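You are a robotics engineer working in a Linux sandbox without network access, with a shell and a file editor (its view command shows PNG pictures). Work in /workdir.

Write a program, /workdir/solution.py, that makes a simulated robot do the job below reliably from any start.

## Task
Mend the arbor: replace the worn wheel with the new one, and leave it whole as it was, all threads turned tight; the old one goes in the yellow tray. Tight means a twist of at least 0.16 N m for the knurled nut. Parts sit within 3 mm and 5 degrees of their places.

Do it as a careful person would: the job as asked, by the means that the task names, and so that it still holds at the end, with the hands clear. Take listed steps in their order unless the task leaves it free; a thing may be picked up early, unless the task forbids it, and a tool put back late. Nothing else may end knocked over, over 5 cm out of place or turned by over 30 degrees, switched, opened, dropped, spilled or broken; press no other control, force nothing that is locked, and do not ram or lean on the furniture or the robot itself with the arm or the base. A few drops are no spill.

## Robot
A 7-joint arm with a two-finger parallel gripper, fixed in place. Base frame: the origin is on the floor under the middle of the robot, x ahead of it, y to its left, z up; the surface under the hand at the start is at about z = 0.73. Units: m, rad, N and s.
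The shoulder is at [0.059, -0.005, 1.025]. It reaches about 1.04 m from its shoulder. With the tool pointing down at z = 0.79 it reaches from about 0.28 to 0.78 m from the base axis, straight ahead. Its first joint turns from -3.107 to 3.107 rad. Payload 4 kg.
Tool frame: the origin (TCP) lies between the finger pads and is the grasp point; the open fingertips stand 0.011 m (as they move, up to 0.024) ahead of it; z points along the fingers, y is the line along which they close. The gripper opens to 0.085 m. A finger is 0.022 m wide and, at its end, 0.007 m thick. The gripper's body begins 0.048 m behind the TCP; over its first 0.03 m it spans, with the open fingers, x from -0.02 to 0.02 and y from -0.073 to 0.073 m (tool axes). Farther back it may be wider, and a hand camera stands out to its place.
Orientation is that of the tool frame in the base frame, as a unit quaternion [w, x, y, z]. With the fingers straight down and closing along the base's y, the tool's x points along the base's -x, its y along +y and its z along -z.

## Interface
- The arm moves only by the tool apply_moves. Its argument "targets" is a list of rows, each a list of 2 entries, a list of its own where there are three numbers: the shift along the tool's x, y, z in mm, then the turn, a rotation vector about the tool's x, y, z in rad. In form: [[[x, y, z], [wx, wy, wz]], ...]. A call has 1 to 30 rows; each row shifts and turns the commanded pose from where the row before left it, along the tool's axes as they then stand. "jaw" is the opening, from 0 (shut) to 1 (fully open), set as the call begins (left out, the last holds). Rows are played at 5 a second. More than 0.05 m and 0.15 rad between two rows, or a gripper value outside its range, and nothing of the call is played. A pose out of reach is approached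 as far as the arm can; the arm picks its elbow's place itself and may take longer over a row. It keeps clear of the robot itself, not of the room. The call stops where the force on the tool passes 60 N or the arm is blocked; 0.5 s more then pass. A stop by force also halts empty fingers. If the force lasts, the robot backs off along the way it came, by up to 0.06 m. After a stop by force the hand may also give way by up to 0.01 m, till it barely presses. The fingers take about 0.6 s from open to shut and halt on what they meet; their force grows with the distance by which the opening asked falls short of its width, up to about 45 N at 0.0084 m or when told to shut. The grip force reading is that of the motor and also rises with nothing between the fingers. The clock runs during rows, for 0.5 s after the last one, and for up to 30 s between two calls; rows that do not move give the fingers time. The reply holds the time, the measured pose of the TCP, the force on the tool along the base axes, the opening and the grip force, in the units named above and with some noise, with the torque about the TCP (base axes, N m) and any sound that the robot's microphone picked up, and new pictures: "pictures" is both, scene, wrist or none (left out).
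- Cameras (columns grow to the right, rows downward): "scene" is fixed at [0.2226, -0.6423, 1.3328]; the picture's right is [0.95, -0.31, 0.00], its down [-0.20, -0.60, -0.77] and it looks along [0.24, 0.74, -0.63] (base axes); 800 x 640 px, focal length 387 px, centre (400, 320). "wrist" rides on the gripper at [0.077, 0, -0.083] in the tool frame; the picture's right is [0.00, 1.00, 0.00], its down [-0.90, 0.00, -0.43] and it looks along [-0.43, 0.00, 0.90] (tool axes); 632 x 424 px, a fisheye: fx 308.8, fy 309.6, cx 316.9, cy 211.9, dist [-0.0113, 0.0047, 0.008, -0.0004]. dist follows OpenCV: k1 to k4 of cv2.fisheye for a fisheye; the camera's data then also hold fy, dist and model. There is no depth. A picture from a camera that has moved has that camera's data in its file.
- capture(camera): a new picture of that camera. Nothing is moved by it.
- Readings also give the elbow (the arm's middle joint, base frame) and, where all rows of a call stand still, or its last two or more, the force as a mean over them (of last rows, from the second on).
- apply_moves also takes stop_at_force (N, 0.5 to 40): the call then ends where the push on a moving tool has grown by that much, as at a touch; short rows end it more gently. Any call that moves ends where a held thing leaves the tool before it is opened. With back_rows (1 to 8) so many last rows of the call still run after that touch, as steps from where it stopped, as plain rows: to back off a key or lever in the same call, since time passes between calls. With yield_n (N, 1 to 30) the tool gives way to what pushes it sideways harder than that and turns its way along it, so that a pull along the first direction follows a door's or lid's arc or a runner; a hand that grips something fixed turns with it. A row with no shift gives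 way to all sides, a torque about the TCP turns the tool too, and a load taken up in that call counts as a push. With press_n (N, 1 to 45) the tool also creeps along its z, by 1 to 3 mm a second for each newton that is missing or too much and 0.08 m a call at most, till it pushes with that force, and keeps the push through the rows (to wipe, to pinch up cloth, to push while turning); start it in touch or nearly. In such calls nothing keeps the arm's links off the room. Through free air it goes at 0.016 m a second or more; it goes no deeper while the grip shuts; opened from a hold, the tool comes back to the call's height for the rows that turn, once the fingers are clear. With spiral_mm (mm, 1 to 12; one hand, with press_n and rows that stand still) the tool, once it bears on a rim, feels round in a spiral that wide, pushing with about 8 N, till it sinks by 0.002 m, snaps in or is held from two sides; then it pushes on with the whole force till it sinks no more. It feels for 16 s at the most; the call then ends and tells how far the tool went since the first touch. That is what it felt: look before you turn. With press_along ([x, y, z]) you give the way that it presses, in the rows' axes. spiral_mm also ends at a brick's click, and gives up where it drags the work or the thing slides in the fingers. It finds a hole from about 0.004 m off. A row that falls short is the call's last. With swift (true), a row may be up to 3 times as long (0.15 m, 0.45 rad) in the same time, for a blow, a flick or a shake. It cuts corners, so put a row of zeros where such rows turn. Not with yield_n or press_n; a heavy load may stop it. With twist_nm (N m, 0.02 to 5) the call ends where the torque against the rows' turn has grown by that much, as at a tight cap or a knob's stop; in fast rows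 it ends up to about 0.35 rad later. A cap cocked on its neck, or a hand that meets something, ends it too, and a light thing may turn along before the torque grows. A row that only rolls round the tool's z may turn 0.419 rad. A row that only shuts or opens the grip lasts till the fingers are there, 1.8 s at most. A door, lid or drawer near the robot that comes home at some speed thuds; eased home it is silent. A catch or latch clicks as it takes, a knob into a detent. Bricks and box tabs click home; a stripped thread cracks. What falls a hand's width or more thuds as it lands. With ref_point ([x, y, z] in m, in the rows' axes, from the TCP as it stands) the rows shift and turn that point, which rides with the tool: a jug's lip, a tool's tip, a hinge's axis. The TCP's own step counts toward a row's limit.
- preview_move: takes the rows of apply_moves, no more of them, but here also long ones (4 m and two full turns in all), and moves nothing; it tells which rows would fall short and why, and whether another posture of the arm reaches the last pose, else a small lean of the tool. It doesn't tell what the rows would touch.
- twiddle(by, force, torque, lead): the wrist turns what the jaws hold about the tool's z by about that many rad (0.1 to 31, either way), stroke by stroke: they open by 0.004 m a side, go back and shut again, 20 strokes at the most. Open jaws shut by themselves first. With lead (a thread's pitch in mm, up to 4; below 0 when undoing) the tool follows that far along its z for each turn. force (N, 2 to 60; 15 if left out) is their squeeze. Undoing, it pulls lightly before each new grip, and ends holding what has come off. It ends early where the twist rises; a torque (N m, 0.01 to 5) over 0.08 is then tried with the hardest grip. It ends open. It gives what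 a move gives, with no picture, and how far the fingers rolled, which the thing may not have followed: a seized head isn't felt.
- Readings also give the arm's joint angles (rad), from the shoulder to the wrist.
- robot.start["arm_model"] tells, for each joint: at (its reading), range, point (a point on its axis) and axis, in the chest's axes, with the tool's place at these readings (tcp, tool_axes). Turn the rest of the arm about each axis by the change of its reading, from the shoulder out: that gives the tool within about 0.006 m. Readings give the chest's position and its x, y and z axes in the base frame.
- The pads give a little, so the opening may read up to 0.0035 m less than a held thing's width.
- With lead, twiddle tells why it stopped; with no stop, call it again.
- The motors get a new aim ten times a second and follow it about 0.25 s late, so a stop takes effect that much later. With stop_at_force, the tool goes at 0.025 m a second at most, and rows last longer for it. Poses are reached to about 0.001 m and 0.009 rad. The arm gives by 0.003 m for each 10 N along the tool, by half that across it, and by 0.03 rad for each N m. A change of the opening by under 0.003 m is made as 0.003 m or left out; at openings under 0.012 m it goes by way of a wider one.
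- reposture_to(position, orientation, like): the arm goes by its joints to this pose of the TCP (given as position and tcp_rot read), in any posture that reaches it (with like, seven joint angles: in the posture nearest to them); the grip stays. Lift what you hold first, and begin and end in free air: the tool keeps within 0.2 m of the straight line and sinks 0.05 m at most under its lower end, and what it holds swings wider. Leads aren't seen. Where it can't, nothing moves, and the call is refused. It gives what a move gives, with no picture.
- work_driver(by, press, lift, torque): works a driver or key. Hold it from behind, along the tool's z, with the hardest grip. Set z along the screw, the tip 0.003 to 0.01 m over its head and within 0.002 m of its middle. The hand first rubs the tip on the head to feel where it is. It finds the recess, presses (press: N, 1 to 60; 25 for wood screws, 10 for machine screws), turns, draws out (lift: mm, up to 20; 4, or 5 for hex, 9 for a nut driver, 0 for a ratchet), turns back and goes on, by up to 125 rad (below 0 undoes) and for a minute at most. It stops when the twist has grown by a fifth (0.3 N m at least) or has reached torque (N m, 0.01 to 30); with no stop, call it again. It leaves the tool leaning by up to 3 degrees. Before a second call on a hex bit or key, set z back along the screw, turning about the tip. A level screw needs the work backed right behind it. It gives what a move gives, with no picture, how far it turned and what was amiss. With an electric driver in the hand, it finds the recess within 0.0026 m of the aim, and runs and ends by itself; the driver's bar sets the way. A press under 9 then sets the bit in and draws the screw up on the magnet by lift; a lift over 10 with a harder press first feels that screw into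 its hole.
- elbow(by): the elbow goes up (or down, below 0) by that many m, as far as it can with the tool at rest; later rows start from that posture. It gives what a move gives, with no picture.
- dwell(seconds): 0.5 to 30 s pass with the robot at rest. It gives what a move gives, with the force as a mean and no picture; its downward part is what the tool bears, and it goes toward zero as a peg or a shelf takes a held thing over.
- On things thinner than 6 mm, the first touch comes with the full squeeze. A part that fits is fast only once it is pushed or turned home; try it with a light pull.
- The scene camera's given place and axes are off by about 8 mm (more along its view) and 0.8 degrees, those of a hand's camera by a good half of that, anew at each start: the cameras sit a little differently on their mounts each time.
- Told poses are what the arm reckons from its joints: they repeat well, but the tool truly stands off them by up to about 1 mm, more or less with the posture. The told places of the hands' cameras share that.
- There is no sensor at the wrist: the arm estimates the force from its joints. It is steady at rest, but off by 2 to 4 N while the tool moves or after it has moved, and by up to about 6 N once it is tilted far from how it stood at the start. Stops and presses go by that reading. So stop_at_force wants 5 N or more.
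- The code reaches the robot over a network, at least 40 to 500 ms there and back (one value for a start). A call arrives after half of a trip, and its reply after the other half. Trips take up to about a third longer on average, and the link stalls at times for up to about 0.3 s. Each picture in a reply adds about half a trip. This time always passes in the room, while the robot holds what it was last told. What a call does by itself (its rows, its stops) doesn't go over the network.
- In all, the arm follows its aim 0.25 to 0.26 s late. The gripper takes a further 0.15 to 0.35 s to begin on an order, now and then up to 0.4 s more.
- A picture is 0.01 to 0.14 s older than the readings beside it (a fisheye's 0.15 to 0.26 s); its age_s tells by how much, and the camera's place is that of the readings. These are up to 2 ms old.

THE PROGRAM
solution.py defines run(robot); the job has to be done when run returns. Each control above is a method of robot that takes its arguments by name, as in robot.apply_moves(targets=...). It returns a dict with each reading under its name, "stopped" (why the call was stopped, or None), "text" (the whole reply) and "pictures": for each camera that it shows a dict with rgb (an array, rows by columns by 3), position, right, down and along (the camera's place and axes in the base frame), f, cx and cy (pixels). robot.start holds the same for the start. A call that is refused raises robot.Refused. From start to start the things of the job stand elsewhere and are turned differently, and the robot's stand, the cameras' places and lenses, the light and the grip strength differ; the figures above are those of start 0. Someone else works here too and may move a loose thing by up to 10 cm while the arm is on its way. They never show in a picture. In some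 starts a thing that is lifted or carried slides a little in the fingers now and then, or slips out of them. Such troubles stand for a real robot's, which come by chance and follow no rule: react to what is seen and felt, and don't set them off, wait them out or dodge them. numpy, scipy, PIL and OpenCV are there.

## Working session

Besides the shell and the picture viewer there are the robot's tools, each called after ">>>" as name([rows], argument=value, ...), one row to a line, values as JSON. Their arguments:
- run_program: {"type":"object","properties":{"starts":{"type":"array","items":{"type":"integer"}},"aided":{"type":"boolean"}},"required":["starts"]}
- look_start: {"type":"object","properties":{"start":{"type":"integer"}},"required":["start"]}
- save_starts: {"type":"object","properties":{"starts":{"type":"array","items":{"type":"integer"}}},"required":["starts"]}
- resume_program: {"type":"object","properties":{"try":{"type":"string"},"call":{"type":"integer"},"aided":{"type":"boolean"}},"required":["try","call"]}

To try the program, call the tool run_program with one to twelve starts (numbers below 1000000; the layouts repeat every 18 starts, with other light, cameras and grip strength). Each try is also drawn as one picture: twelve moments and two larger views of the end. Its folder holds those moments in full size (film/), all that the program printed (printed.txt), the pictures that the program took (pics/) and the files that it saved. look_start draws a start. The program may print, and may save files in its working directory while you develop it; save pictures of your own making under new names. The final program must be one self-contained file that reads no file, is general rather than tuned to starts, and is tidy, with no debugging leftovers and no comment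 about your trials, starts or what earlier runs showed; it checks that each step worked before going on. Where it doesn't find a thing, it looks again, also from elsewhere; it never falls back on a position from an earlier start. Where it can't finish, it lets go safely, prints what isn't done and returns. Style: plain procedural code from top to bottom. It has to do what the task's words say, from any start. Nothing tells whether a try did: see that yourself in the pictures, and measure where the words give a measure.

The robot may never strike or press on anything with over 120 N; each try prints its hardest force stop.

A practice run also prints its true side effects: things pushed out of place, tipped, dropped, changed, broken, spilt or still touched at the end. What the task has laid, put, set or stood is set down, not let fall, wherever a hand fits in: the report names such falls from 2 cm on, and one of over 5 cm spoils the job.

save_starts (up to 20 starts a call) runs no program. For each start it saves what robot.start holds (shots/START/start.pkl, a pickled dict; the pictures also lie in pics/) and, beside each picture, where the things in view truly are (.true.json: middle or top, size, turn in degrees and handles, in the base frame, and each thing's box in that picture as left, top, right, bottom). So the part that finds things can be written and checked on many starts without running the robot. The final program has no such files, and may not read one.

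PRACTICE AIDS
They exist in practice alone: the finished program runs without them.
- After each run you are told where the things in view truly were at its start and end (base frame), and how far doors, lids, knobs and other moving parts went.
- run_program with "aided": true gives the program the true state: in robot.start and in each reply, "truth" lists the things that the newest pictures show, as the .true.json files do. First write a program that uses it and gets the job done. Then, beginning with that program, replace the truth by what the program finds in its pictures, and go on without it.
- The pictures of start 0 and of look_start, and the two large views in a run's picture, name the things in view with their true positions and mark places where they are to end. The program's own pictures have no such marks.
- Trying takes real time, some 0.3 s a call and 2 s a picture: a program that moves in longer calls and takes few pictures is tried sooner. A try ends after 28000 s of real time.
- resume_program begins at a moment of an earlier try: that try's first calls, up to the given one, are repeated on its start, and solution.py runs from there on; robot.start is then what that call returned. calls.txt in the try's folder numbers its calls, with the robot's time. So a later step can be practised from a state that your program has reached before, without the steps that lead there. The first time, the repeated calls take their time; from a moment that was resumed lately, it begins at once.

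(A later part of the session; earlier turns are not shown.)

View /tmp/a.png

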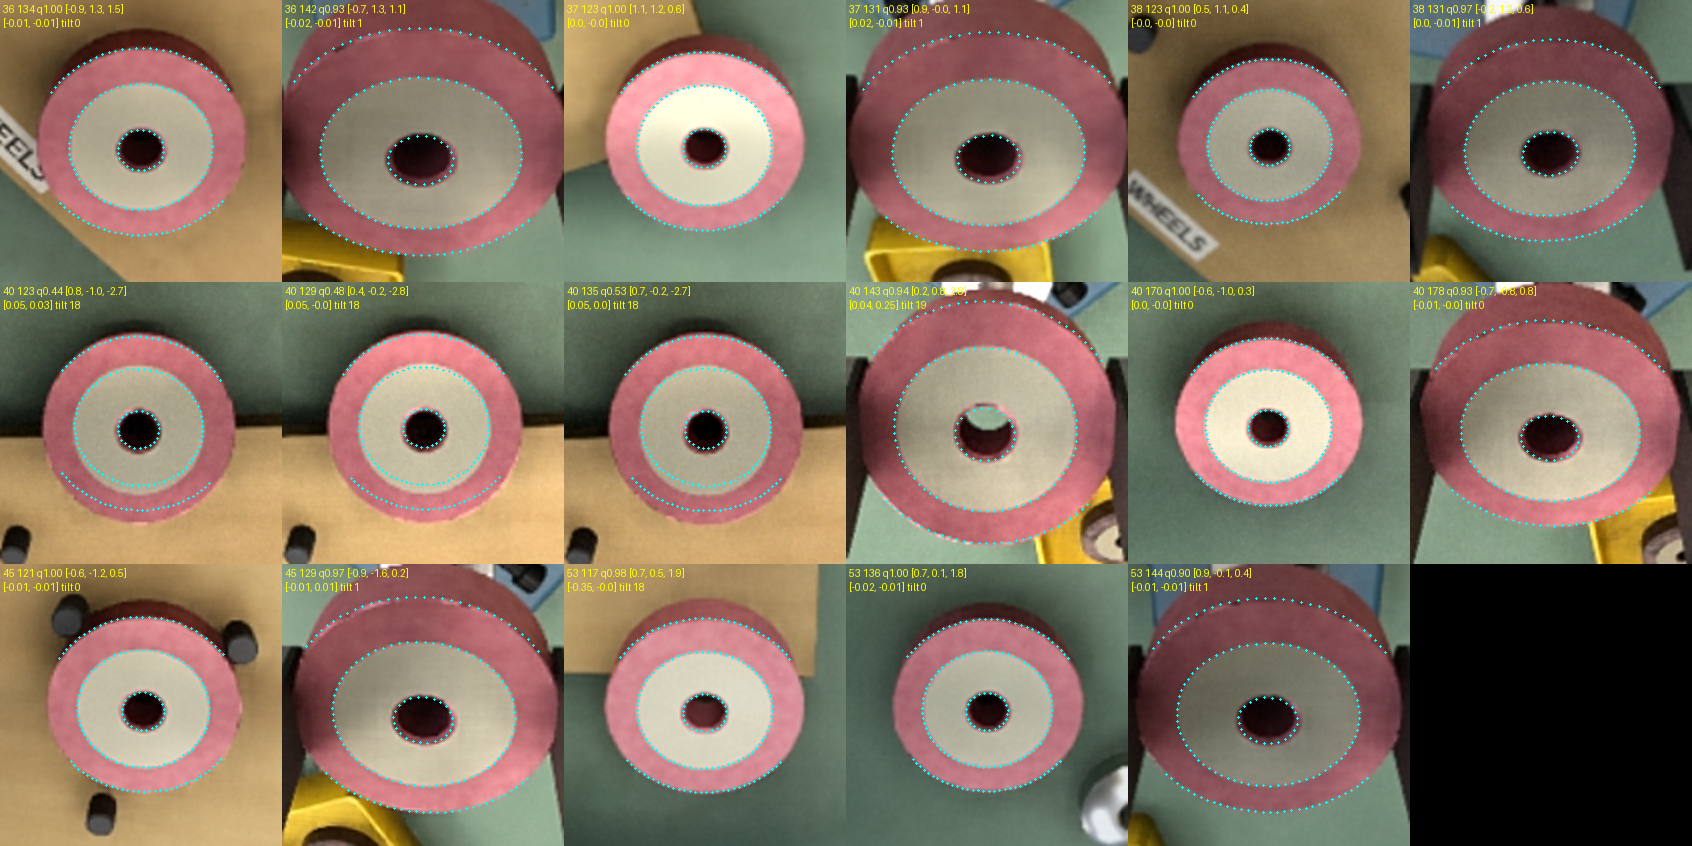

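```bash
cd /workdir; ls; ls dev runs; wc -l dev/main.py; sed -n 1,330p dev/main.py
```

```text
dev
pics
runs
shots
solution.py
start0
dev:
base.py
base2.py
build.sh
cal0.py
col.py
devlog.py
ed.py
lg.py
main.py
mont.py
t1.py
t2.py
t3.py
t4.py
t5.py
t6.py
tr.py
v1.py
v2.py
vis0.py
vv.py

runs:
002_start0
003_start0
004_start0
005_start0
006_start0
007_start18
007_start19
007_start22
007_start27
007_start33
007_start35
008_start36
008_start40
008_start45
009_start36
009_start37
009_start38
009_start40
009_start45
009_start53
814 dev/main.py
"""Mends the arbor: nut, flange and worn wheel off; new wheel, flange and nut on again.

Parts are found with the wrist camera, and each step is checked by sight or touch.
Lengths are in metres, except the outlines and colour zones, which are in millimetres.
The place of a round part is the middle of its upper face.
"""
from types import SimpleNamespace

import cv2
import numpy as np
from scipy.optimize import least_squares
from scipy.spatial.transform import Rotation

UP = np.array([0.0, 0.0, 1.0])
STILL = [[0, 0, 0], [0, 0, 0]]
TRIES = 6

# The robot.
FULL_OPENING = 0.085
FINGERTIP = 0.0242                       # ahead of the TCP, fingers nearly shut
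WRIST = 0.3095                           # behind the TCP
REACH = 0.729                            # from shoulder to wrist
SWING = 2.4                              # turn of the hand either way
CAMERA = np.array([0.077, 0.0, -0.083])
HAND_OUTLINE = np.array([[x, y, z] for x in (-0.02, 0.02) for y in np.linspace(-0.073, 0.073, 7)
                         for z in (-0.048, -0.08)] + [[x, y, -0.065] for x in (0.06, 0.1) for y in (-0.025, 0.025)])

# The bench, and a map of it with one cell per millimetre.
TABLE = 0.73
ARBOR_HEIGHT = 0.134
THREAD_LENGTH = 0.009
THREAD_PITCH = 0.0015
TIGHT = 0.25
TRAY_SIZE = np.array([0.13, 0.10])
TRAY_RIM = TABLE + 0.03
TRAY_FLOOR = TABLE + 0.004
MAP_CORNER = np.array([0.25, -0.6])
MAP = MAP_CORNER + np.stack(np.mgrid[:720, :1200], -1) / 1000
SURVEY = [(0.62, 0.0), (0.62, 0.26), (0.62, -0.26), (0.45, -0.26), (0.45, 0.0), (0.45, 0.26), (0.74, 0.15), (0.74, -0.15)]

# How the inside of an edge differs from its outside, as weights of red, green and blue.
LIGHTER = np.array([0.3, 0.5, 0.2])
PINKER = np.array([0.7, -1.2, 0.5])
REDDER = np.array([1.5, -1.0, -0.5])

# depth: how far its underside is ahead of the TCP in a grip; seat: how far that is under the nut's top.
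# arcs: radius, height, angles from the camera's side, contrast.  zones: radii and colour, seen from above.
NUT = SimpleNamespace(
    name="nut", radius=0.014, height=0.014, depth=0.0268, seat=0.014,
    arcs=[(13.6, -14, 0, 60, -LIGHTER), (13.6, 0, 120, 180, -LIGHTER)],
    zones=[(7, 11, "dark"), (19, 24, "ground")])
FLANGE = SimpleNamespace(
    name="flange", radius=0.017, height=0.012, depth=0.026, seat=0.026,
    arcs=[(5.3, 0, 0, 180, -LIGHTER), (17, -6.5, 0, 55, LIGHTER), (17, -6.5, 125, 180, PINKER + LIGHTER)],
    zones=[(0, 3, "dim"), (8, 14, "pale"), (20, 25, "ground")])
WORN_WHEEL = SimpleNamespace(
    name="worn wheel", radius=0.026, height=0.016, depth=0.0235, seat=0.042,
    arcs=[(5.6, 0.5, 0, 180, -LIGHTER), (17.4, 0.5, 0, 180, -PINKER), (26, -3, 130, 180, PINKER)],
    zones=[(8, 14, "pale"), (19, 24, "brown")])
NEW_WHEEL = SimpleNamespace(
    name="new wheel", radius=0.026, height=0.016, depth=0.0235, seat=0.042,
    arcs=[(5.6, 0.5, 0, 180, -LIGHTER), (17.4, 0.5, 0, 180, -PINKER), (26, 0, 125, 180, PINKER),
          (26, 0, 0, 55, PINKER + LIGHTER)],
    zones=[(8, 14, "pale"), (20, 24, "pink")])
STACK = SimpleNamespace(
    name="arbor",
    arcs=[(4.1, -0.3, 0, 180, LIGHTER), (13.6, 0.7, 110, 180, -LIGHTER), (13.6, -12.2, 0, 60, -LIGHTER),
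          (26, -38.5, 0, 70, REDDER), (26, -28, 95, 125, REDDER)],
    zones=[(0, 3, "bright"), (7, 11, "dark")])

hand = SimpleNamespace()    # robot, last reply, held part and its pose in the fingers, camera correction
bench = SimpleNamespace()   # table colour, top of the arbor, height of its stack, last known places


class Mishap(Exception):
    """A step has not worked and may be tried again."""


# ---------------------------------------------------------------- moving

def at(point, z):
    return np.array([point[0], point[1], z])


def distance(a, b):
    return np.linalg.norm(np.asarray(a)[..., :2] - np.asarray(b)[:2], axis=-1)


def bearing(point):
    return np.arctan2(point[1] - hand.shoulder[1], point[0] - hand.shoulder[0])


def frame(yaw, lean=0.0):
    """Tool axes with the camera's side facing yaw and the fingers leaning that way from straight down."""
    return Rotation.from_euler("ZXY", [yaw, np.pi, lean]).as_matrix()


def tool_axes():
    w, x, y, z = hand.reply["tcp_rot"]
    return Rotation.from_quat([x, y, z, w]).as_matrix()


def attitude():
    axes = tool_axes()
    return np.arctan2(axes[0, 1], -axes[1, 1]), np.arcsin(axes[2, 0])


def position():
    """The place of the held part, or of the TCP when the hand is empty."""
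    return hand.reply["position"] + tool_axes() @ hand.offset


def overreach(tcp, axes):
    """By how much the TCP has to come inwards to be within reach; below zero if it is."""
    wrist = tcp - WRIST * axes[:, 2] - hand.shoulder
    return np.hypot(wrist[0], wrist[1]) - np.sqrt(REACH ** 2 - wrist[2] ** 2)


def within_reach(point, axes):
    """The axes, leaning outwards no more than it takes to bring position() to the point."""
    nudge = Rotation.from_rotvec(0.004 * frame(bearing(point))[:, 1]).as_matrix()
    for _ in range(120):
        if overreach(point - axes @ hand.offset, axes) < 0:
            break
        axes = nudge @ axes
    return axes


def safe_height():
    """The height at which the fingers, and what they hold, pass over the arbor."""
    return bench.top[2] + 0.012 + (hand.part.height if hand.part else FINGERTIP)


def set_held(part, offset=(0, 0, 0), pitch=0.0):
    """Notes what is in the fingers, where, and at which lean of the tool it lies level."""
    hand.part, hand.offset, hand.pitch = part, np.array(offset, float), pitch


def play(rows, **options):
    """Plays the rows and tells whether they were stopped."""
    for first in range(0, len(rows), 30):
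        hand.reply = hand.robot.apply_moves(targets=rows[first:first + 30], **options)
        part = hand.part
        if part and (hand.reply["width"] < 2 * part.radius - 0.006 or "left the tool" in str(hand.reply["stopped"])):
            bench.places[part.name], bench.stack = position(), None
            set_held(None)
            raise Mishap(f"the {part.name} slipped out of the fingers")
        if hand.reply["stopped"]:
            return True
    return False


def go(point, yaw=None, lean=0.0, step=0.035, **options):
    """Moves position() in a straight line, and tells whether one of the options stopped it."""
    start, tcp, axes = position(), np.array(hand.reply["position"]), tool_axes()
    old = np.array(attitude())
    hand.aim = hand.aim if yaw is None else (yaw, lean)
    new = np.array(hand.aim)
    count = int(max(np.linalg.norm(point - start) / step, np.linalg.norm(new - old) / 0.135)) + 1
    rows = []
    for share in np.arange(1, count + 1) / count:
        waypoint = start + share * (point - start)
        next_axes = within_reach(waypoint, frame(*(old + share * (new - old))))
        next_tcp = waypoint - next_axes @ hand.offset
        shift, turn = axes.T @ (next_tcp - tcp), Rotation.from_matrix(axes.T @ next_axes).as_rotvec()
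        pieces = int(max(np.linalg.norm(shift) / 0.049, np.linalg.norm(turn) / 0.149)) + 1
        rows += [[(1000 * shift / pieces).tolist(), (turn / pieces).tolist()]] * pieces
        tcp, axes = next_tcp, next_axes
    stopped = play(rows + [STILL], **options)
    if stopped and not options:
        raise Mishap("the arm was stopped on its way")
    return stopped


def rise():
    if position()[2] < safe_height() - 0.003:
        go(at(position(), safe_height()))


def travel(point, yaw, lean=0.0):
    """Goes up, across and down to the point."""
    rise()
    go(at(point, max(point[2], safe_height())), yaw, lean)
    if point[2] < safe_height():
        go(point, yaw, lean)


def lower(z, beyond=0.006):
    """Goes gently down to a touch that is expected at height z, and returns the height reached."""
    for _ in range(3):
        before = position()[2]
        stopped = go(at(position(), z - beyond), step=0.003, stop_at_force=7)
        if not stopped or position()[2] < z + 0.002 or position()[2] > before - 0.001:
            break
    return position()[2]


def roll(angle, lift=0.0, step=0.4, **options):
    """Turns the upright hand on the spot, anticlockwise from above, rising by lift half-way."""
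    count = int(abs(angle) / step) + 1
    rows = [[[0, 0, 0], [0, 0, -angle / count]]] * count
    if lift:
        rows.insert(count // 2, [[0, 0, -1000 * lift], [0, 0, 0]])
    stopped = play(rows + [STILL], **options)
    hand.aim = attitude()[0], 0.0
    return stopped


def set_opening(width):
    play([STILL], jaw=min(1.0, width / FULL_OPENING))


def grip(part, opening=0.0):
    set_opening(opening)
    if abs(hand.reply["width"] - (2 * part.radius - 0.001)) > 0.003:
        set_opening(2 * part.radius + 0.014)
        raise Mishap(f"the fingers did not close on the {part.name}")


def release(part):
    set_held(None)
    set_opening(2 * part.radius + 0.011)


# ---------------------------------------------------------------- seeing

def snap():
    """A wrist picture, with the row from which on the fingers or their load hide the view."""
    picture = dict(hand.robot.capture(camera="wrist")["pictures"]["wrist"])
    picture["image"] = cv2.GaussianBlur(picture["rgb"].astype(np.float32), (0, 0), 0.8)
    corner = [hand.part.radius + 0.005, 0, hand.part.height] if hand.part else [0.016, 0.04, 0.014]
    picture["last_row"] = project(picture, position() + tool_axes() @ corner, hand.mount)[1]
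    return picture


def look(point, z):
    """A picture from straight above the point, with position() at height z."""
    if not hand.part and hand.reply["width"] < FULL_OPENING - 0.003:
        rise()
        set_opening(FULL_OPENING)
    yaw, lean = bearing(point), 0.0 if hand.part else 0.2
    travel(at(point - (frame(yaw, lean) @ (CAMERA - [0.015, 0, 0]))[:len(point)], z), yaw, lean)
    return snap()


def project(picture, points, mount):
    """Pixels of the points; mount corrects the camera's told place (3 numbers) and axes (3 more)."""
    told = np.array([picture["right"], picture["down"], picture["along"]]).T
    ray = (points - picture["position"] - told @ mount[:3]) @ (told @ Rotation.from_rotvec(mount[3:]).as_matrix())
    aside = np.hypot(ray[..., 0], ray[..., 1]) + 1e-12
    angle = np.arctan2(aside, ray[..., 2])
    scale = angle * np.polyval([*picture["dist"][::-1], 1], angle ** 2) / aside
    return np.stack([picture["cx"] + picture["f"] * ray[..., 0] * scale,
                     picture["cy"] + picture["fy"] * ray[..., 1] * scale], -1)


def sample(picture, pixels):
    return cv2.remap(picture["image"], pixels.astype(np.float32), None, cv2.INTER_LINEAR, borderMode=cv2.BORDER_REPLICATE)


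def colour_map(picture, z):
    """Lays the picture on the map at height z and sorts its colours by how they differ from the table's."""
    pixels = project(picture, np.dstack([MAP, np.full(MAP.shape[:2], z)]), hand.mount)
    seen = (pixels[..., 1] > 2) & (pixels[..., 1] < picture["last_row"])
    seen &= np.hypot(pixels[..., 0] - picture["cx"], pixels[..., 1] - picture["cy"]) < 0.93 * picture["cx"]
    r, g, b = np.moveaxis(np.log(sample(picture, pixels) + 8), -1, 0)
    if bench.tint is None:
        bench.tint = np.median((r - g)[seen]), np.median((b - g)[seen])
    red, blue = r - g - bench.tint[0], b - g - bench.tint[1]
    table = seen & (np.abs(red) < 0.1) & (np.abs(blue) < 0.1)
    light = g - np.median(g[table if table.any() else seen])
    plain = ~table & (red > 0.04) & (red < 0.36) & (blue > -0.12) & (blue - red < 0.12)
    colours = {
        "table": table & (light > -0.9),
        "wood": (red > 0.2) & (blue < -0.1) & (blue > -0.5) & (light > -0.6),
        "yellow": blue < -0.5,
        "blue": (blue > 0.12) & (blue - red > 0.12),
        "pink": (red > 0.24) & (blue > -0.05) & (red + light / 2 > 0.3),
        "brown": (red > 0.22) & (blue > -0.1) & (red + light / 2 < 0.33),
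        "pale": plain & (light > -0.4),
        "dark": plain & (light < -0.15),
        "bright": light > -0.2,
        "dim": light < -0.1,
    }
    colours["ground"] = colours["table"] | colours["wood"] | colours["yellow"] | colours["blue"]
    return {name: (mask & seen).astype(np.uint8) for name, mask in colours.items()}


def cell(points):
    index = np.rint((points[..., :2] - MAP_CORNER) * 1000).astype(int)
    return np.clip(index[..., 0], 0, MAP.shape[0] - 1), np.clip(index[..., 1], 0, MAP.shape[1] - 1)


def best_cell(score):
    return MAP[np.unravel_index(np.argmax(score), score.shape)]


def zone_score(colours, zones):
    """For each cell, how well the rings around it have the colours of the zones."""
    radius = np.hypot(*np.mgrid[-30:31, -30:31])
    score = 1.0
    for inner, outer, colour in zones:
        ring = ((radius >= inner) & (radius <= outer)).astype(np.float32)
        score = score * cv2.filter2D(colours[colour], cv2.CV_32F, ring / ring.sum())
    return score


def largest_patch(mask):
    """The map points of the largest solid patch, or None if there is none of some size."""
    count, labels, stats, _ = cv2.connectedComponentsWithStats(cv2.morphologyEx(mask, cv2.MORPH_OPEN, np.ones((11, 11))))
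    if count < 2 or stats[1:, cv2.CC_STAT_AREA].max() < 2500:
        return None
    return MAP[labels == 1 + np.argmax(stats[1:, cv2.CC_STAT_AREA])].astype(np.float32)


def spot_arbor(picture):
    """The bright tip of the spindle in the dark nut, above the blue base."""
    base = largest_patch(colour_map(picture, TABLE + 0.012)["blue"])
    if base is None:
        return None
    score = zone_score(colour_map(picture, TABLE + ARBOR_HEIGHT), STACK.zones) * (distance(MAP, base.mean(0)) < 0.07)
    return best_cell(cv2.blur(score, (3, 3))) if score.max() > 0.3 else None


def tray_outline(picture):
    """The tray's middle, the yaw of a hand that closes along it, and whether all of it was seen."""
    patch = largest_patch(colour_map(picture, TRAY_RIM)["yellow"])
    if patch is None:
        return None, None, False
    middle, size, angle = cv2.minAreaRect(patch)
```

```bash
cd /workdir; sed -n 330,800p dev/main.py
```

```text
    middle, size, angle = cv2.minAreaRect(patch)
    yaw = np.radians(angle) + (np.pi / 2 if size[0] > size[1] else 0.0) - bearing(middle)
    whole = np.abs(sorted(size, reverse=True) - TRAY_SIZE).max() < 0.015
    return np.array(middle), bearing(middle) + (yaw + np.pi / 2) % np.pi - np.pi / 2, whole


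def spot_tray(picture):
    return tray_outline(picture)[0]


def spot_part(picture, part):
    """The best match of the part's colours that also has its outline."""
    z = TABLE + 0.004 + part.height
    score = cv2.blur(zone_score(colour_map(picture, z), part.zones), (5, 5))
    eye = picture["position"]
    for height in bench.top[2] - np.arange(0, 0.06, 0.01):
        scale = (eye[2] - z) / (eye[2] - height)
        score[distance(MAP, eye + scale * (bench.top - eye)) < 0.018 * scale] = 0
    for _ in range(5):
        if score.max() < 0.5:
            break
        place = best_cell(score)
        if score.max() * fit(part, [picture], at(place, z), UP, lying_doubt(part), slack=6)[1] > 0.5:
            return place
        score[distance(MAP, place) < 0.03] = 0
    return None


def search(name, spot):
    """Looks where the thing was last seen, then all over the table; returns its place and a picture from above it."""
    near, far = safe_height() + 0.03, safe_height() + 0.13
    views = [(place, far) for place in SURVEY]
    if name in bench.places:
        views = [(bench.places[name], near), (bench.places[name], far)] + views
    for place, z in views:
        for _ in range(4):
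            picture = look(np.array(place[:2]), z)
            found = spot(picture)
            if found is None:
                break
            if z == near and distance(found, place) < 0.02:
                bench.places[name] = found
                return found, picture
            place, z = found, near
    raise Mishap(f"the {name} is nowhere to be seen")


def arc_points(arcs):
    """Rows of radius, height, angle and contrast weights, spread along the arcs."""
    points = []
    for radius, height, first, last, contrast in arcs:
        count = max(6, int(np.radians(last - first) * max(radius, 6) / 1.5))
        for angle in np.radians(first + (last - first) * (np.arange(count) + 0.5) / count):
            points += [[radius / 1000, height / 1000, side * angle, *contrast] for side in (1, -1)]
    return np.array(points)


def axis_of(state):
    return np.array([state[3], state[4], 1.0]) / np.linalg.norm([state[3], state[4], 1.0])


def outline(picture, points, state, turn=0.0, grow=1.0):
    """Pixels of a part's arcs; state holds its place (3 numbers), its slope (2) and the camera's mount (6)."""
    axis = axis_of(state)
    across = np.cross(axis, picture["position"] - state[:3])
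    across /= np.linalg.norm(across)
    radius, height, angle = grow * points[:, 0:1], points[:, 1:2], points[:, 2:3] + turn
    rim = radius * (np.cos(angle) * np.cross(across, axis) + np.sin(angle) * across)
    return project(picture, state[:3] + height * axis + rim, state[5:])


def trace_edges(picture, points, state, span, slack):
    """Finds the edges within span pixels of the outline, after sliding that by up to slack pixels."""
    pixels = outline(picture, points, state)
    normals = (outline(picture, points, state, turn=0.01) - pixels)[:, ::-1] * [1, -1]
    normals /= np.linalg.norm(normals, axis=1, keepdims=True)
    normals *= np.sign(((outline(picture, points, state, grow=1.01) - pixels) * normals).sum(1, keepdims=True))

    def contrast(places):
        step = sample(picture, places - normals[:, None]) - sample(picture, places + normals[:, None])
        return (step * points[:, None, 3:]).sum(-1)

    slides = np.mgrid[-slack:slack + 1, -slack:slack + 1].reshape(2, -1).T
    merit = np.tanh(contrast(pixels[:, None] + slides) / 25).mean(0)
    pixels = pixels + slides[np.argmax(merit)]
    span = min(span, round(np.ptp(pixels, axis=0).max() / 10))
    steps = np.arange(-span, span + 0.01, 0.25)
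    profile = contrast(pixels[:, None] + steps[:, None] * normals[:, None])
    peak, strength = steps[profile.argmax(1)], profile.max(1)
    share = np.maximum(profile - 0.7 * strength[:, None], 0) * (np.abs(steps - peak[:, None]) < 2)
    offsets = (share * steps).sum(1) / (share.sum(1) + 1e-9)
    weights = (np.abs(peak) < span) * (strength > 4) * np.tanh(strength / 15)
    return pixels + offsets[:, None] * normals, normals, weights


def fit(part, pictures, place, axis, doubt, slack=20):
    """Fits the part's arcs to the pictures; doubt gives the uncertainty of the leading entries of the state.

    Returns the state and the share of the outline that lies on edges in the worst picture.
    """
    points, doubt = arc_points(part.arcs), np.array(doubt)
    guess = np.r_[place, axis[:2] / axis[2], hand.mount]
    change = np.zeros(len(doubt))

    def state_of(change):
        return guess + np.pad(change * doubt, (0, len(guess) - len(doubt)))

    def misses(change):
        return np.array([((outline(picture, points, state_of(change)) - pixels) * normals).sum(1)
                         for picture, (pixels, normals, _) in zip(pictures, edges)])

    for span in (7, 4, 3, 2):
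        edges = [trace_edges(picture, points, state_of(change), span, slack) for picture in pictures]
        weights = np.array([weight for _, _, weight in edges])
        change = least_squares(lambda c: np.r_[np.arcsinh(misses(c) * weights).ravel(), 2 * c], change).x
        slack = 0
    return state_of(change), ((weights > 0) * (np.abs(misses(change)) < 1.3)).mean(1).min()


def lying_doubt(part):
    """How well a lying part's place and slope are known before a fit; only the wheels show their slope."""
    return [0.01, 0.01, 0.006] + [0.2 if part.radius > 0.02 else 0.02] * 2


def check_grip():
    """Measures how the held part lies in the fingers, and tells whether it could be made out."""
    part, axes = hand.part, tool_axes()
    expected_axis = -frame(attitude()[0], attitude()[1] - hand.pitch)[:, 2]
    state, quality = fit(part, [snap()], position(), expected_axis, [0.004] * 3 + [0.05] * 2)
    if quality < 0.5:
        return False
    offset, axis = axes.T @ (state[:3] - hand.reply["position"]), axes.T @ axis_of(state)
    set_held(part, offset * [1, 0, 1], np.arctan2(axis[0], -axis[2]))
    return True


# ---------------------------------------------------------------- the steps

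def retry(step, *arguments):
    """Repeats a step that has gone wrong; each step picks up from the state in which it finds things."""
    for _ in range(TRIES - 1):
        try:
            return step(*arguments)
        except Mishap as mishap:
            print(f"Trying again: {mishap}.")
    return step(*arguments)


def take_stock():
    """Makes sure that the arbor, the tray and the new wheel are all there."""
    spotters = {"arbor": spot_arbor, "tray": spot_tray, NEW_WHEEL.name: lambda picture: spot_part(picture, NEW_WHEEL)}
    for place in SURVEY:
        picture = look(np.array(place), safe_height() + 0.13)
        for name in spotters.keys() - bench.places.keys():
            found = spotters[name](picture)
            if found is not None:
                bench.places[name] = found
        if len(bench.places) == len(spotters):
            return
    raise Mishap("no sight of the " + " and the ".join(spotters.keys() - bench.places.keys()))


def measure_arbor():
    """Finds the spindle from all round, which also shows how the camera sits, and feels the nut's height."""
    top = at(search("arbor", spot_arbor)[0], TABLE + ARBOR_HEIGHT)
    pictures = [look(top[:2] + [-0.04, aside], safe_height() + 0.13) for aside in (-0.12, 0.12)]
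    for turn, aside in ((-2.1, 0), (-0.8, -0.04), (0, 0), (0.8, 0.04), (2.1, 0)):
        travel(at(top, safe_height()) + frame(bearing(top)) @ [-abs(aside) / 4, -aside, 0], bearing(top) + turn)
        pictures.append(snap())
    mount_doubt = [1e-6] * 2 + [0.004] * 3 + [0.006] * 3
    state, quality = fit(STACK, pictures, top, UP, [0.01, 0.01, 0.004] + mount_doubt, slack=28)
    if quality < 0.5:
        raise Mishap("the spindle could not be made out")
    bench.top, bench.stack = state[:3], None
    felt = stack_height()
    if abs(felt - bench.top[2]) > 0.008:
        raise Mishap("the nut is not where it was seen")
    state, _ = fit(STACK, pictures, at(state, felt), UP, [0.01, 0.01, 0.0001] + mount_doubt, slack=28)
    bench.top, hand.mount = state[:3], state[5:]


def stack_height():
    """Feels how high the parts on the spindle reach, with a fingertip on either side of it."""
    if bench.stack is None:
        rise()
        set_opening(0.018)
        travel(at(bench.top, safe_height()), np.clip(attitude()[0], *swing_limits()))
        bench.stack = lower(bench.top[2] - WORN_WHEEL.seat + FINGERTIP) - FINGERTIP
        go(position() + 0.003 * UP)
    return bench.stack


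def swing_limits():
    return bearing(bench.top) - SWING, bearing(bench.top) + SWING


def seated_height(part):
    return bench.top[2] - part.seat + part.height


def is_on_spindle(part):
    return stack_height() > seated_height(part) - part.height / 2


def reach_for_stack(part, height, yaw):
    """Puts the open fingers round the part on the spindle whose top is at that height."""
    tcp = at(bench.top, height - part.height + part.depth)
    go(at(position(), max(position()[2], height + FINGERTIP + 0.006)))
    set_opening(2 * part.radius + 0.012)
    go(at(tcp, position()[2]), yaw)
    if lower(tcp[2], beyond=0.0) > tcp[2] + 0.002:
        raise Mishap(f"the fingers do not get round the {part.name}")


def unscrew():
    """Turns the nut off stroke by stroke, pulling lightly to feel when it is free."""
    first, last = swing_limits()
    for _ in range(14):
        grip(NUT)
        start = position()[2]
        roll(last - attitude()[0], lift=0.004)
        if position()[2] > start + 0.003:
            return
        height = position()[2]
        release(NUT)
        roll(first - attitude()[0])
        go(at(bench.top, height - 0.0003), first)
    raise Mishap("the nut does not come off")


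def lift_off(part):
    height = stack_height()
    bench.stack = None
    if part is NUT:
        reach_for_stack(part, height, swing_limits()[0])
        unscrew()
    else:
        reach_for_stack(part, max(height, seated_height(part)), attitude()[0])
        grip(part)
    set_held(part, [0, 0, part.depth - part.height])
    if go(at(position(), safe_height()), step=0.005, stop_at_force=20):
        release(part)
        raise Mishap(f"the {part.name} sticks on the spindle")


def set_down(place, floor, yaw):
    """Sets the held part down, level, on a floor of that height."""
    part = hand.part
    top = at(place, floor + part.height)
    travel(top + 0.045 * UP, yaw, hand.pitch)
    if lower(top[2], beyond=0.012) > top[2] + 0.014:
        raise Mishap(f"something is in the way of the {part.name}")
    bench.places[part.name] = position()
    release(part)
    rise()


def park():
    """Sets the held part down on a free piece of the table near the arbor."""
    for turn in (0.0, -0.9, 0.9, -1.6, 1.6):
        view = bench.top - 0.16 * frame(bearing(bench.top) + turn)[:, 0]
        free = cv2.medianBlur(colour_map(look(view[:2], safe_height()), TABLE)["table"], 5)
        room = cv2.distanceTransform(free, cv2.DIST_L2, 5) / 1000
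        room *= (distance(MAP, bench.top) > 0.135) & (np.abs(distance(MAP, hand.shoulder) - 0.49) < 0.15)
        place = best_cell(np.minimum(room, 0.07) - 0.05 * distance(MAP, view))
        if room[cell(place)] > 0.045:
            return set_down(place, TABLE, bearing(place))
    raise Mishap(f"there is no room for the {hand.part.name}")


def lay_in_tray():
    middle, yaw, whole = tray_outline(search("tray", spot_tray)[1])
    if not whole:
        raise Mishap("the tray is not in full view")
    set_down(middle, TRAY_FLOOR, yaw)


def take_off(part):
    """Takes the part off the spindle; the worn wheel goes in the tray, the others on the table."""
    if not hand.part and is_on_spindle(part):
        lift_off(part)
    if hand.part is WORN_WHEEL:
        lay_in_tray()
    elif hand.part:
        park()
    if is_on_spindle(part):
        raise Mishap(f"the {part.name} is still on the spindle")


def plan_grip(part, place, axis, overview):
    """The TCP, yaw and lean that best grip the lying part: in reach, square to it and clear of other things."""
    middle = place - axis * part.height / 2
    colours, away = colour_map(overview, middle[2]), distance(MAP, middle) - part.radius
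    level = colours["table"] | (colours["wood"] | colours["pale"]) * (middle[2] - part.height / 2 > TABLE + 0.005)
    ground = max(level, colours["yellow"], colours["blue"], key=lambda mask: mask[away < 0.015].sum())
    free = cv2.morphologyEx((ground | (away < 0.003)).astype(np.uint8), cv2.MORPH_CLOSE, np.ones((5, 5)))
    room = cv2.distanceTransform(free, cv2.DIST_L2, 5)
    pads = np.array([[x, side * (part.radius + y), 0] for x in np.linspace(-0.011, 0.011, 5)
                     for y in (0.006, 0.014) for side in (1, -1)])
    plans = []
    for yaw in bearing(middle) + np.arange(-SWING, SWING + 0.01, 0.06):
        upright = frame(yaw)
        square = -np.arcsin(axis @ upright[:, 0])
        cost = (80 * abs(axis @ upright[:, 1]) + abs(yaw - bearing(middle))
                - min(room[cell(middle + pads @ upright.T)].min(), 10)
                + sum(10 * np.cos(yaw - failed) ** 20 for failed in bench.blocked))
        for lean in square + np.arange(-10, 11) * 0.05:
            axes = frame(yaw, lean)
            tcp = middle - axes[:, 2] * (part.depth - part.height / 2) + 0.008 * abs(lean - square) * UP
            body = tcp + HAND_OUTLINE @ axes.T
            fouls = (distance(body, bench.top) < 0.04) & (body[:, 2] < bench.top[2] + 0.01)
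            if overreach(tcp - 0.05 * axes[:, 2], axes) < 0 and overreach(tcp, axes) < 0 and not fouls.any():
                plans.append((cost + 25 * abs(lean - square), tcp, yaw, lean))
    if not plans:
        raise Mishap(f"the {part.name} lies where the hand cannot get at it")
    return min(plans, key=lambda plan: plan[0])[1:]


def pick_up(part):
    """Finds the part wherever it lies, takes a second look from just above it and grips it."""
    found, overview = search(part.name, lambda picture: spot_part(picture, part))
    pictures, place, axis = [overview], at(found, TABLE + 0.004 + part.height), UP
    for _ in range(4):
        state, quality = fit(part, pictures, place, axis, lying_doubt(part))
        if quality < 0.5:
            raise Mishap(f"the {part.name} is not where it was seen")
        place, axis = state[:3], axis_of(state) if np.hypot(*state[3:5]) > 0.08 else UP
        tcp, yaw, lean = plan_grip(part, place, axis, overview)
        if len(pictures) > 1 and np.abs(np.subtract(attitude(), (yaw, lean))).max() < 0.3:
            break
        travel(tcp - 0.055 * frame(yaw, lean)[:, 2], yaw, lean)
        pictures.append(snap())
    back = -0.045 * frame(yaw, lean)[:, 2]
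    go(tcp + back, yaw, lean)
    set_opening(2 * part.radius + 0.012)
    for _ in range(2):
        if not go(tcp, yaw, lean, step=0.004, stop_at_force=7):
            break
    if position()[2] > tcp[2] + 0.003:
        bench.blocked.append(yaw)
        go(tcp + back, yaw, lean)
        raise Mishap(f"the fingers do not get round the {part.name}")
    grip(part)
    bench.blocked.clear()
    axis = tool_axes().T @ axis
    set_held(part, tool_axes().T @ (place - position()) * [1, 0, 1], np.arctan2(axis[0], -axis[2]))
    go(position() + back)


def slide_on():
    """Slides the held part down the spindle; the nut is turned until its thread has caught."""
    part = hand.part
    rest = seated_height(part) + (THREAD_LENGTH if part is NUT else 0.0)
    above = at(bench.top, bench.top[2] + part.height + 0.007)
    travel(at(above, safe_height()), bearing(above) + np.pi / 2 - 2 * hand.pitch, hand.pitch)
    if not check_grip():
        park()
        raise Mishap(f"the {part.name} has shifted in the fingers")
    go(above, attitude()[0], hand.pitch)
    go(above, attitude()[0], hand.pitch)
    bench.stack = None
    if lower(rest) > rest + 0.003:
        play([STILL] * 2, press_n=10, spiral_mm=6)
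        if lower(rest) > rest + 0.003:
            park()
            raise Mishap(f"the {part.name} does not go on the spindle")
    if part is NUT:
        go(position() - 0.0025 * UP, swing_limits()[0], hand.pitch, twist_nm=1.0)
        start = position()
        go(start + 0.004 * UP)
        if position()[2] > start[2] + 0.0025:
            raise Mishap("the nut's thread has not caught")
        go(position() - 0.003 * UP)
    release(part)


def put_on(part):
    """Puts the part on the spindle and feels that it sits there."""
    highest = seated_height(part) + (THREAD_LENGTH if part is NUT else 0.0) + 0.002
    if not hand.part and not is_on_spindle(part):
        pick_up(part)
    if hand.part:
        slide_on()
    if not is_on_spindle(part):
        raise Mishap(f"the {part.name} is not on the spindle")
    if stack_height() > highest:
        lift_off(part)
        park()
        raise Mishap(f"the {part.name} did not sit right")


def tighten():
    """Runs the nut down, then turns it on slowly; the twist shows as the change of torque on letting go."""
    first, last = swing_limits()
    reach_for_stack(NUT, stack_height(), last)
    bench.stack, twist, firm = None, 0.0, 2 * NUT.radius - 0.0055
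    for _ in range(14):
        grip(NUT, firm)
        met = roll(first + 0.4 - attitude()[0], lift=-THREAD_PITCH * SWING / np.pi, twist_nm=0.25)
        height = position()[2]
        if met:
            roll(-0.3, step=0.04)
            loaded = hand.robot.dwell(seconds=0.5)["wrist_torque"][2]
            release(NUT)
            twist = abs(hand.robot.dwell(seconds=0.5)["wrist_torque"][2] - loaded)
            if twist > TIGHT:
                break
            firm = max(0.0, firm - 0.003)
        else:
            release(NUT)
        roll(last - attitude()[0])
        go(at(bench.top, max(height, bench.top[2] - NUT.height + NUT.depth)), last)
    if twist <= TIGHT:
        raise Mishap("the nut does not come tight")
    if abs(stack_height() - bench.top[2]) > 0.002:
        raise Mishap("the nut does not sit at its old height")


def stow_worn_wheel():
    """Looks into the tray, and fetches the worn wheel if it is not there."""
    for _ in range(2):
        if hand.part:
            lay_in_tray()
        middle, picture = search("tray", spot_tray)
        found = spot_part(picture, WORN_WHEEL)
        if found is not None and np.all(np.abs((at(found - middle, 0) @ frame(tray_outline(picture)[1]))[1::-1])
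                                        < TRAY_SIZE / 2 - 0.02):
            return
        pick_up(WORN_WHEEL)
    raise Mishap("the worn wheel is not in the tray")


def let_go():
    """Sets down whatever is held, and takes the hand clear."""
    try:
        if hand.part:
            park()
    except Mishap:
        if hand.part:
            go(at(position(), TABLE), step=0.003, stop_at_force=7)
    set_held(None)
    set_opening(hand.reply["width"] + 0.012)
    rise()
    go(position() + 0.08 * UP - 0.1 * frame(bearing(position()))[:, 0])


def begin():
    """Brings the arm into a posture from which the hand can turn far either way."""
    x, y, z, w = Rotation.from_matrix(frame(0.0)).as_quat()
    hand.reply = hand.robot.reposture_to(position=[0.55, 0.0, TABLE + 0.35], orientation=[w, x, y, z],
                                         like=[0, 0.4, 0, 1.3, 0, 1.4, 0])


def run(robot):
    joints = np.array(robot.start["arm_model"]["point"]) + robot.start["chest position"]
    hand.robot, hand.reply, hand.shoulder, hand.mount = robot, robot.start, at(joints[0], joints[1, 2]), np.zeros(6)
    hand.aim = 0.0, 0.0
    set_held(None)
    bench.tint, bench.top, bench.stack = None, np.array([0, 0, TABLE + ARBOR_HEIGHT]), None
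    bench.places, bench.blocked = {}, []
    steps = [
        ("get ready", begin),
        ("find the things", take_stock),
        ("measure the arbor", measure_arbor),
        ("take the nut off", take_off, NUT),
        ("take the flange off", take_off, FLANGE),
        ("take the worn wheel off", take_off, WORN_WHEEL),
        ("put the worn wheel in the tray", stow_worn_wheel),
        ("put the new wheel on", put_on, NEW_WHEEL),
        ("put the flange on", put_on, FLANGE),
        ("put the nut on", put_on, NUT),
```

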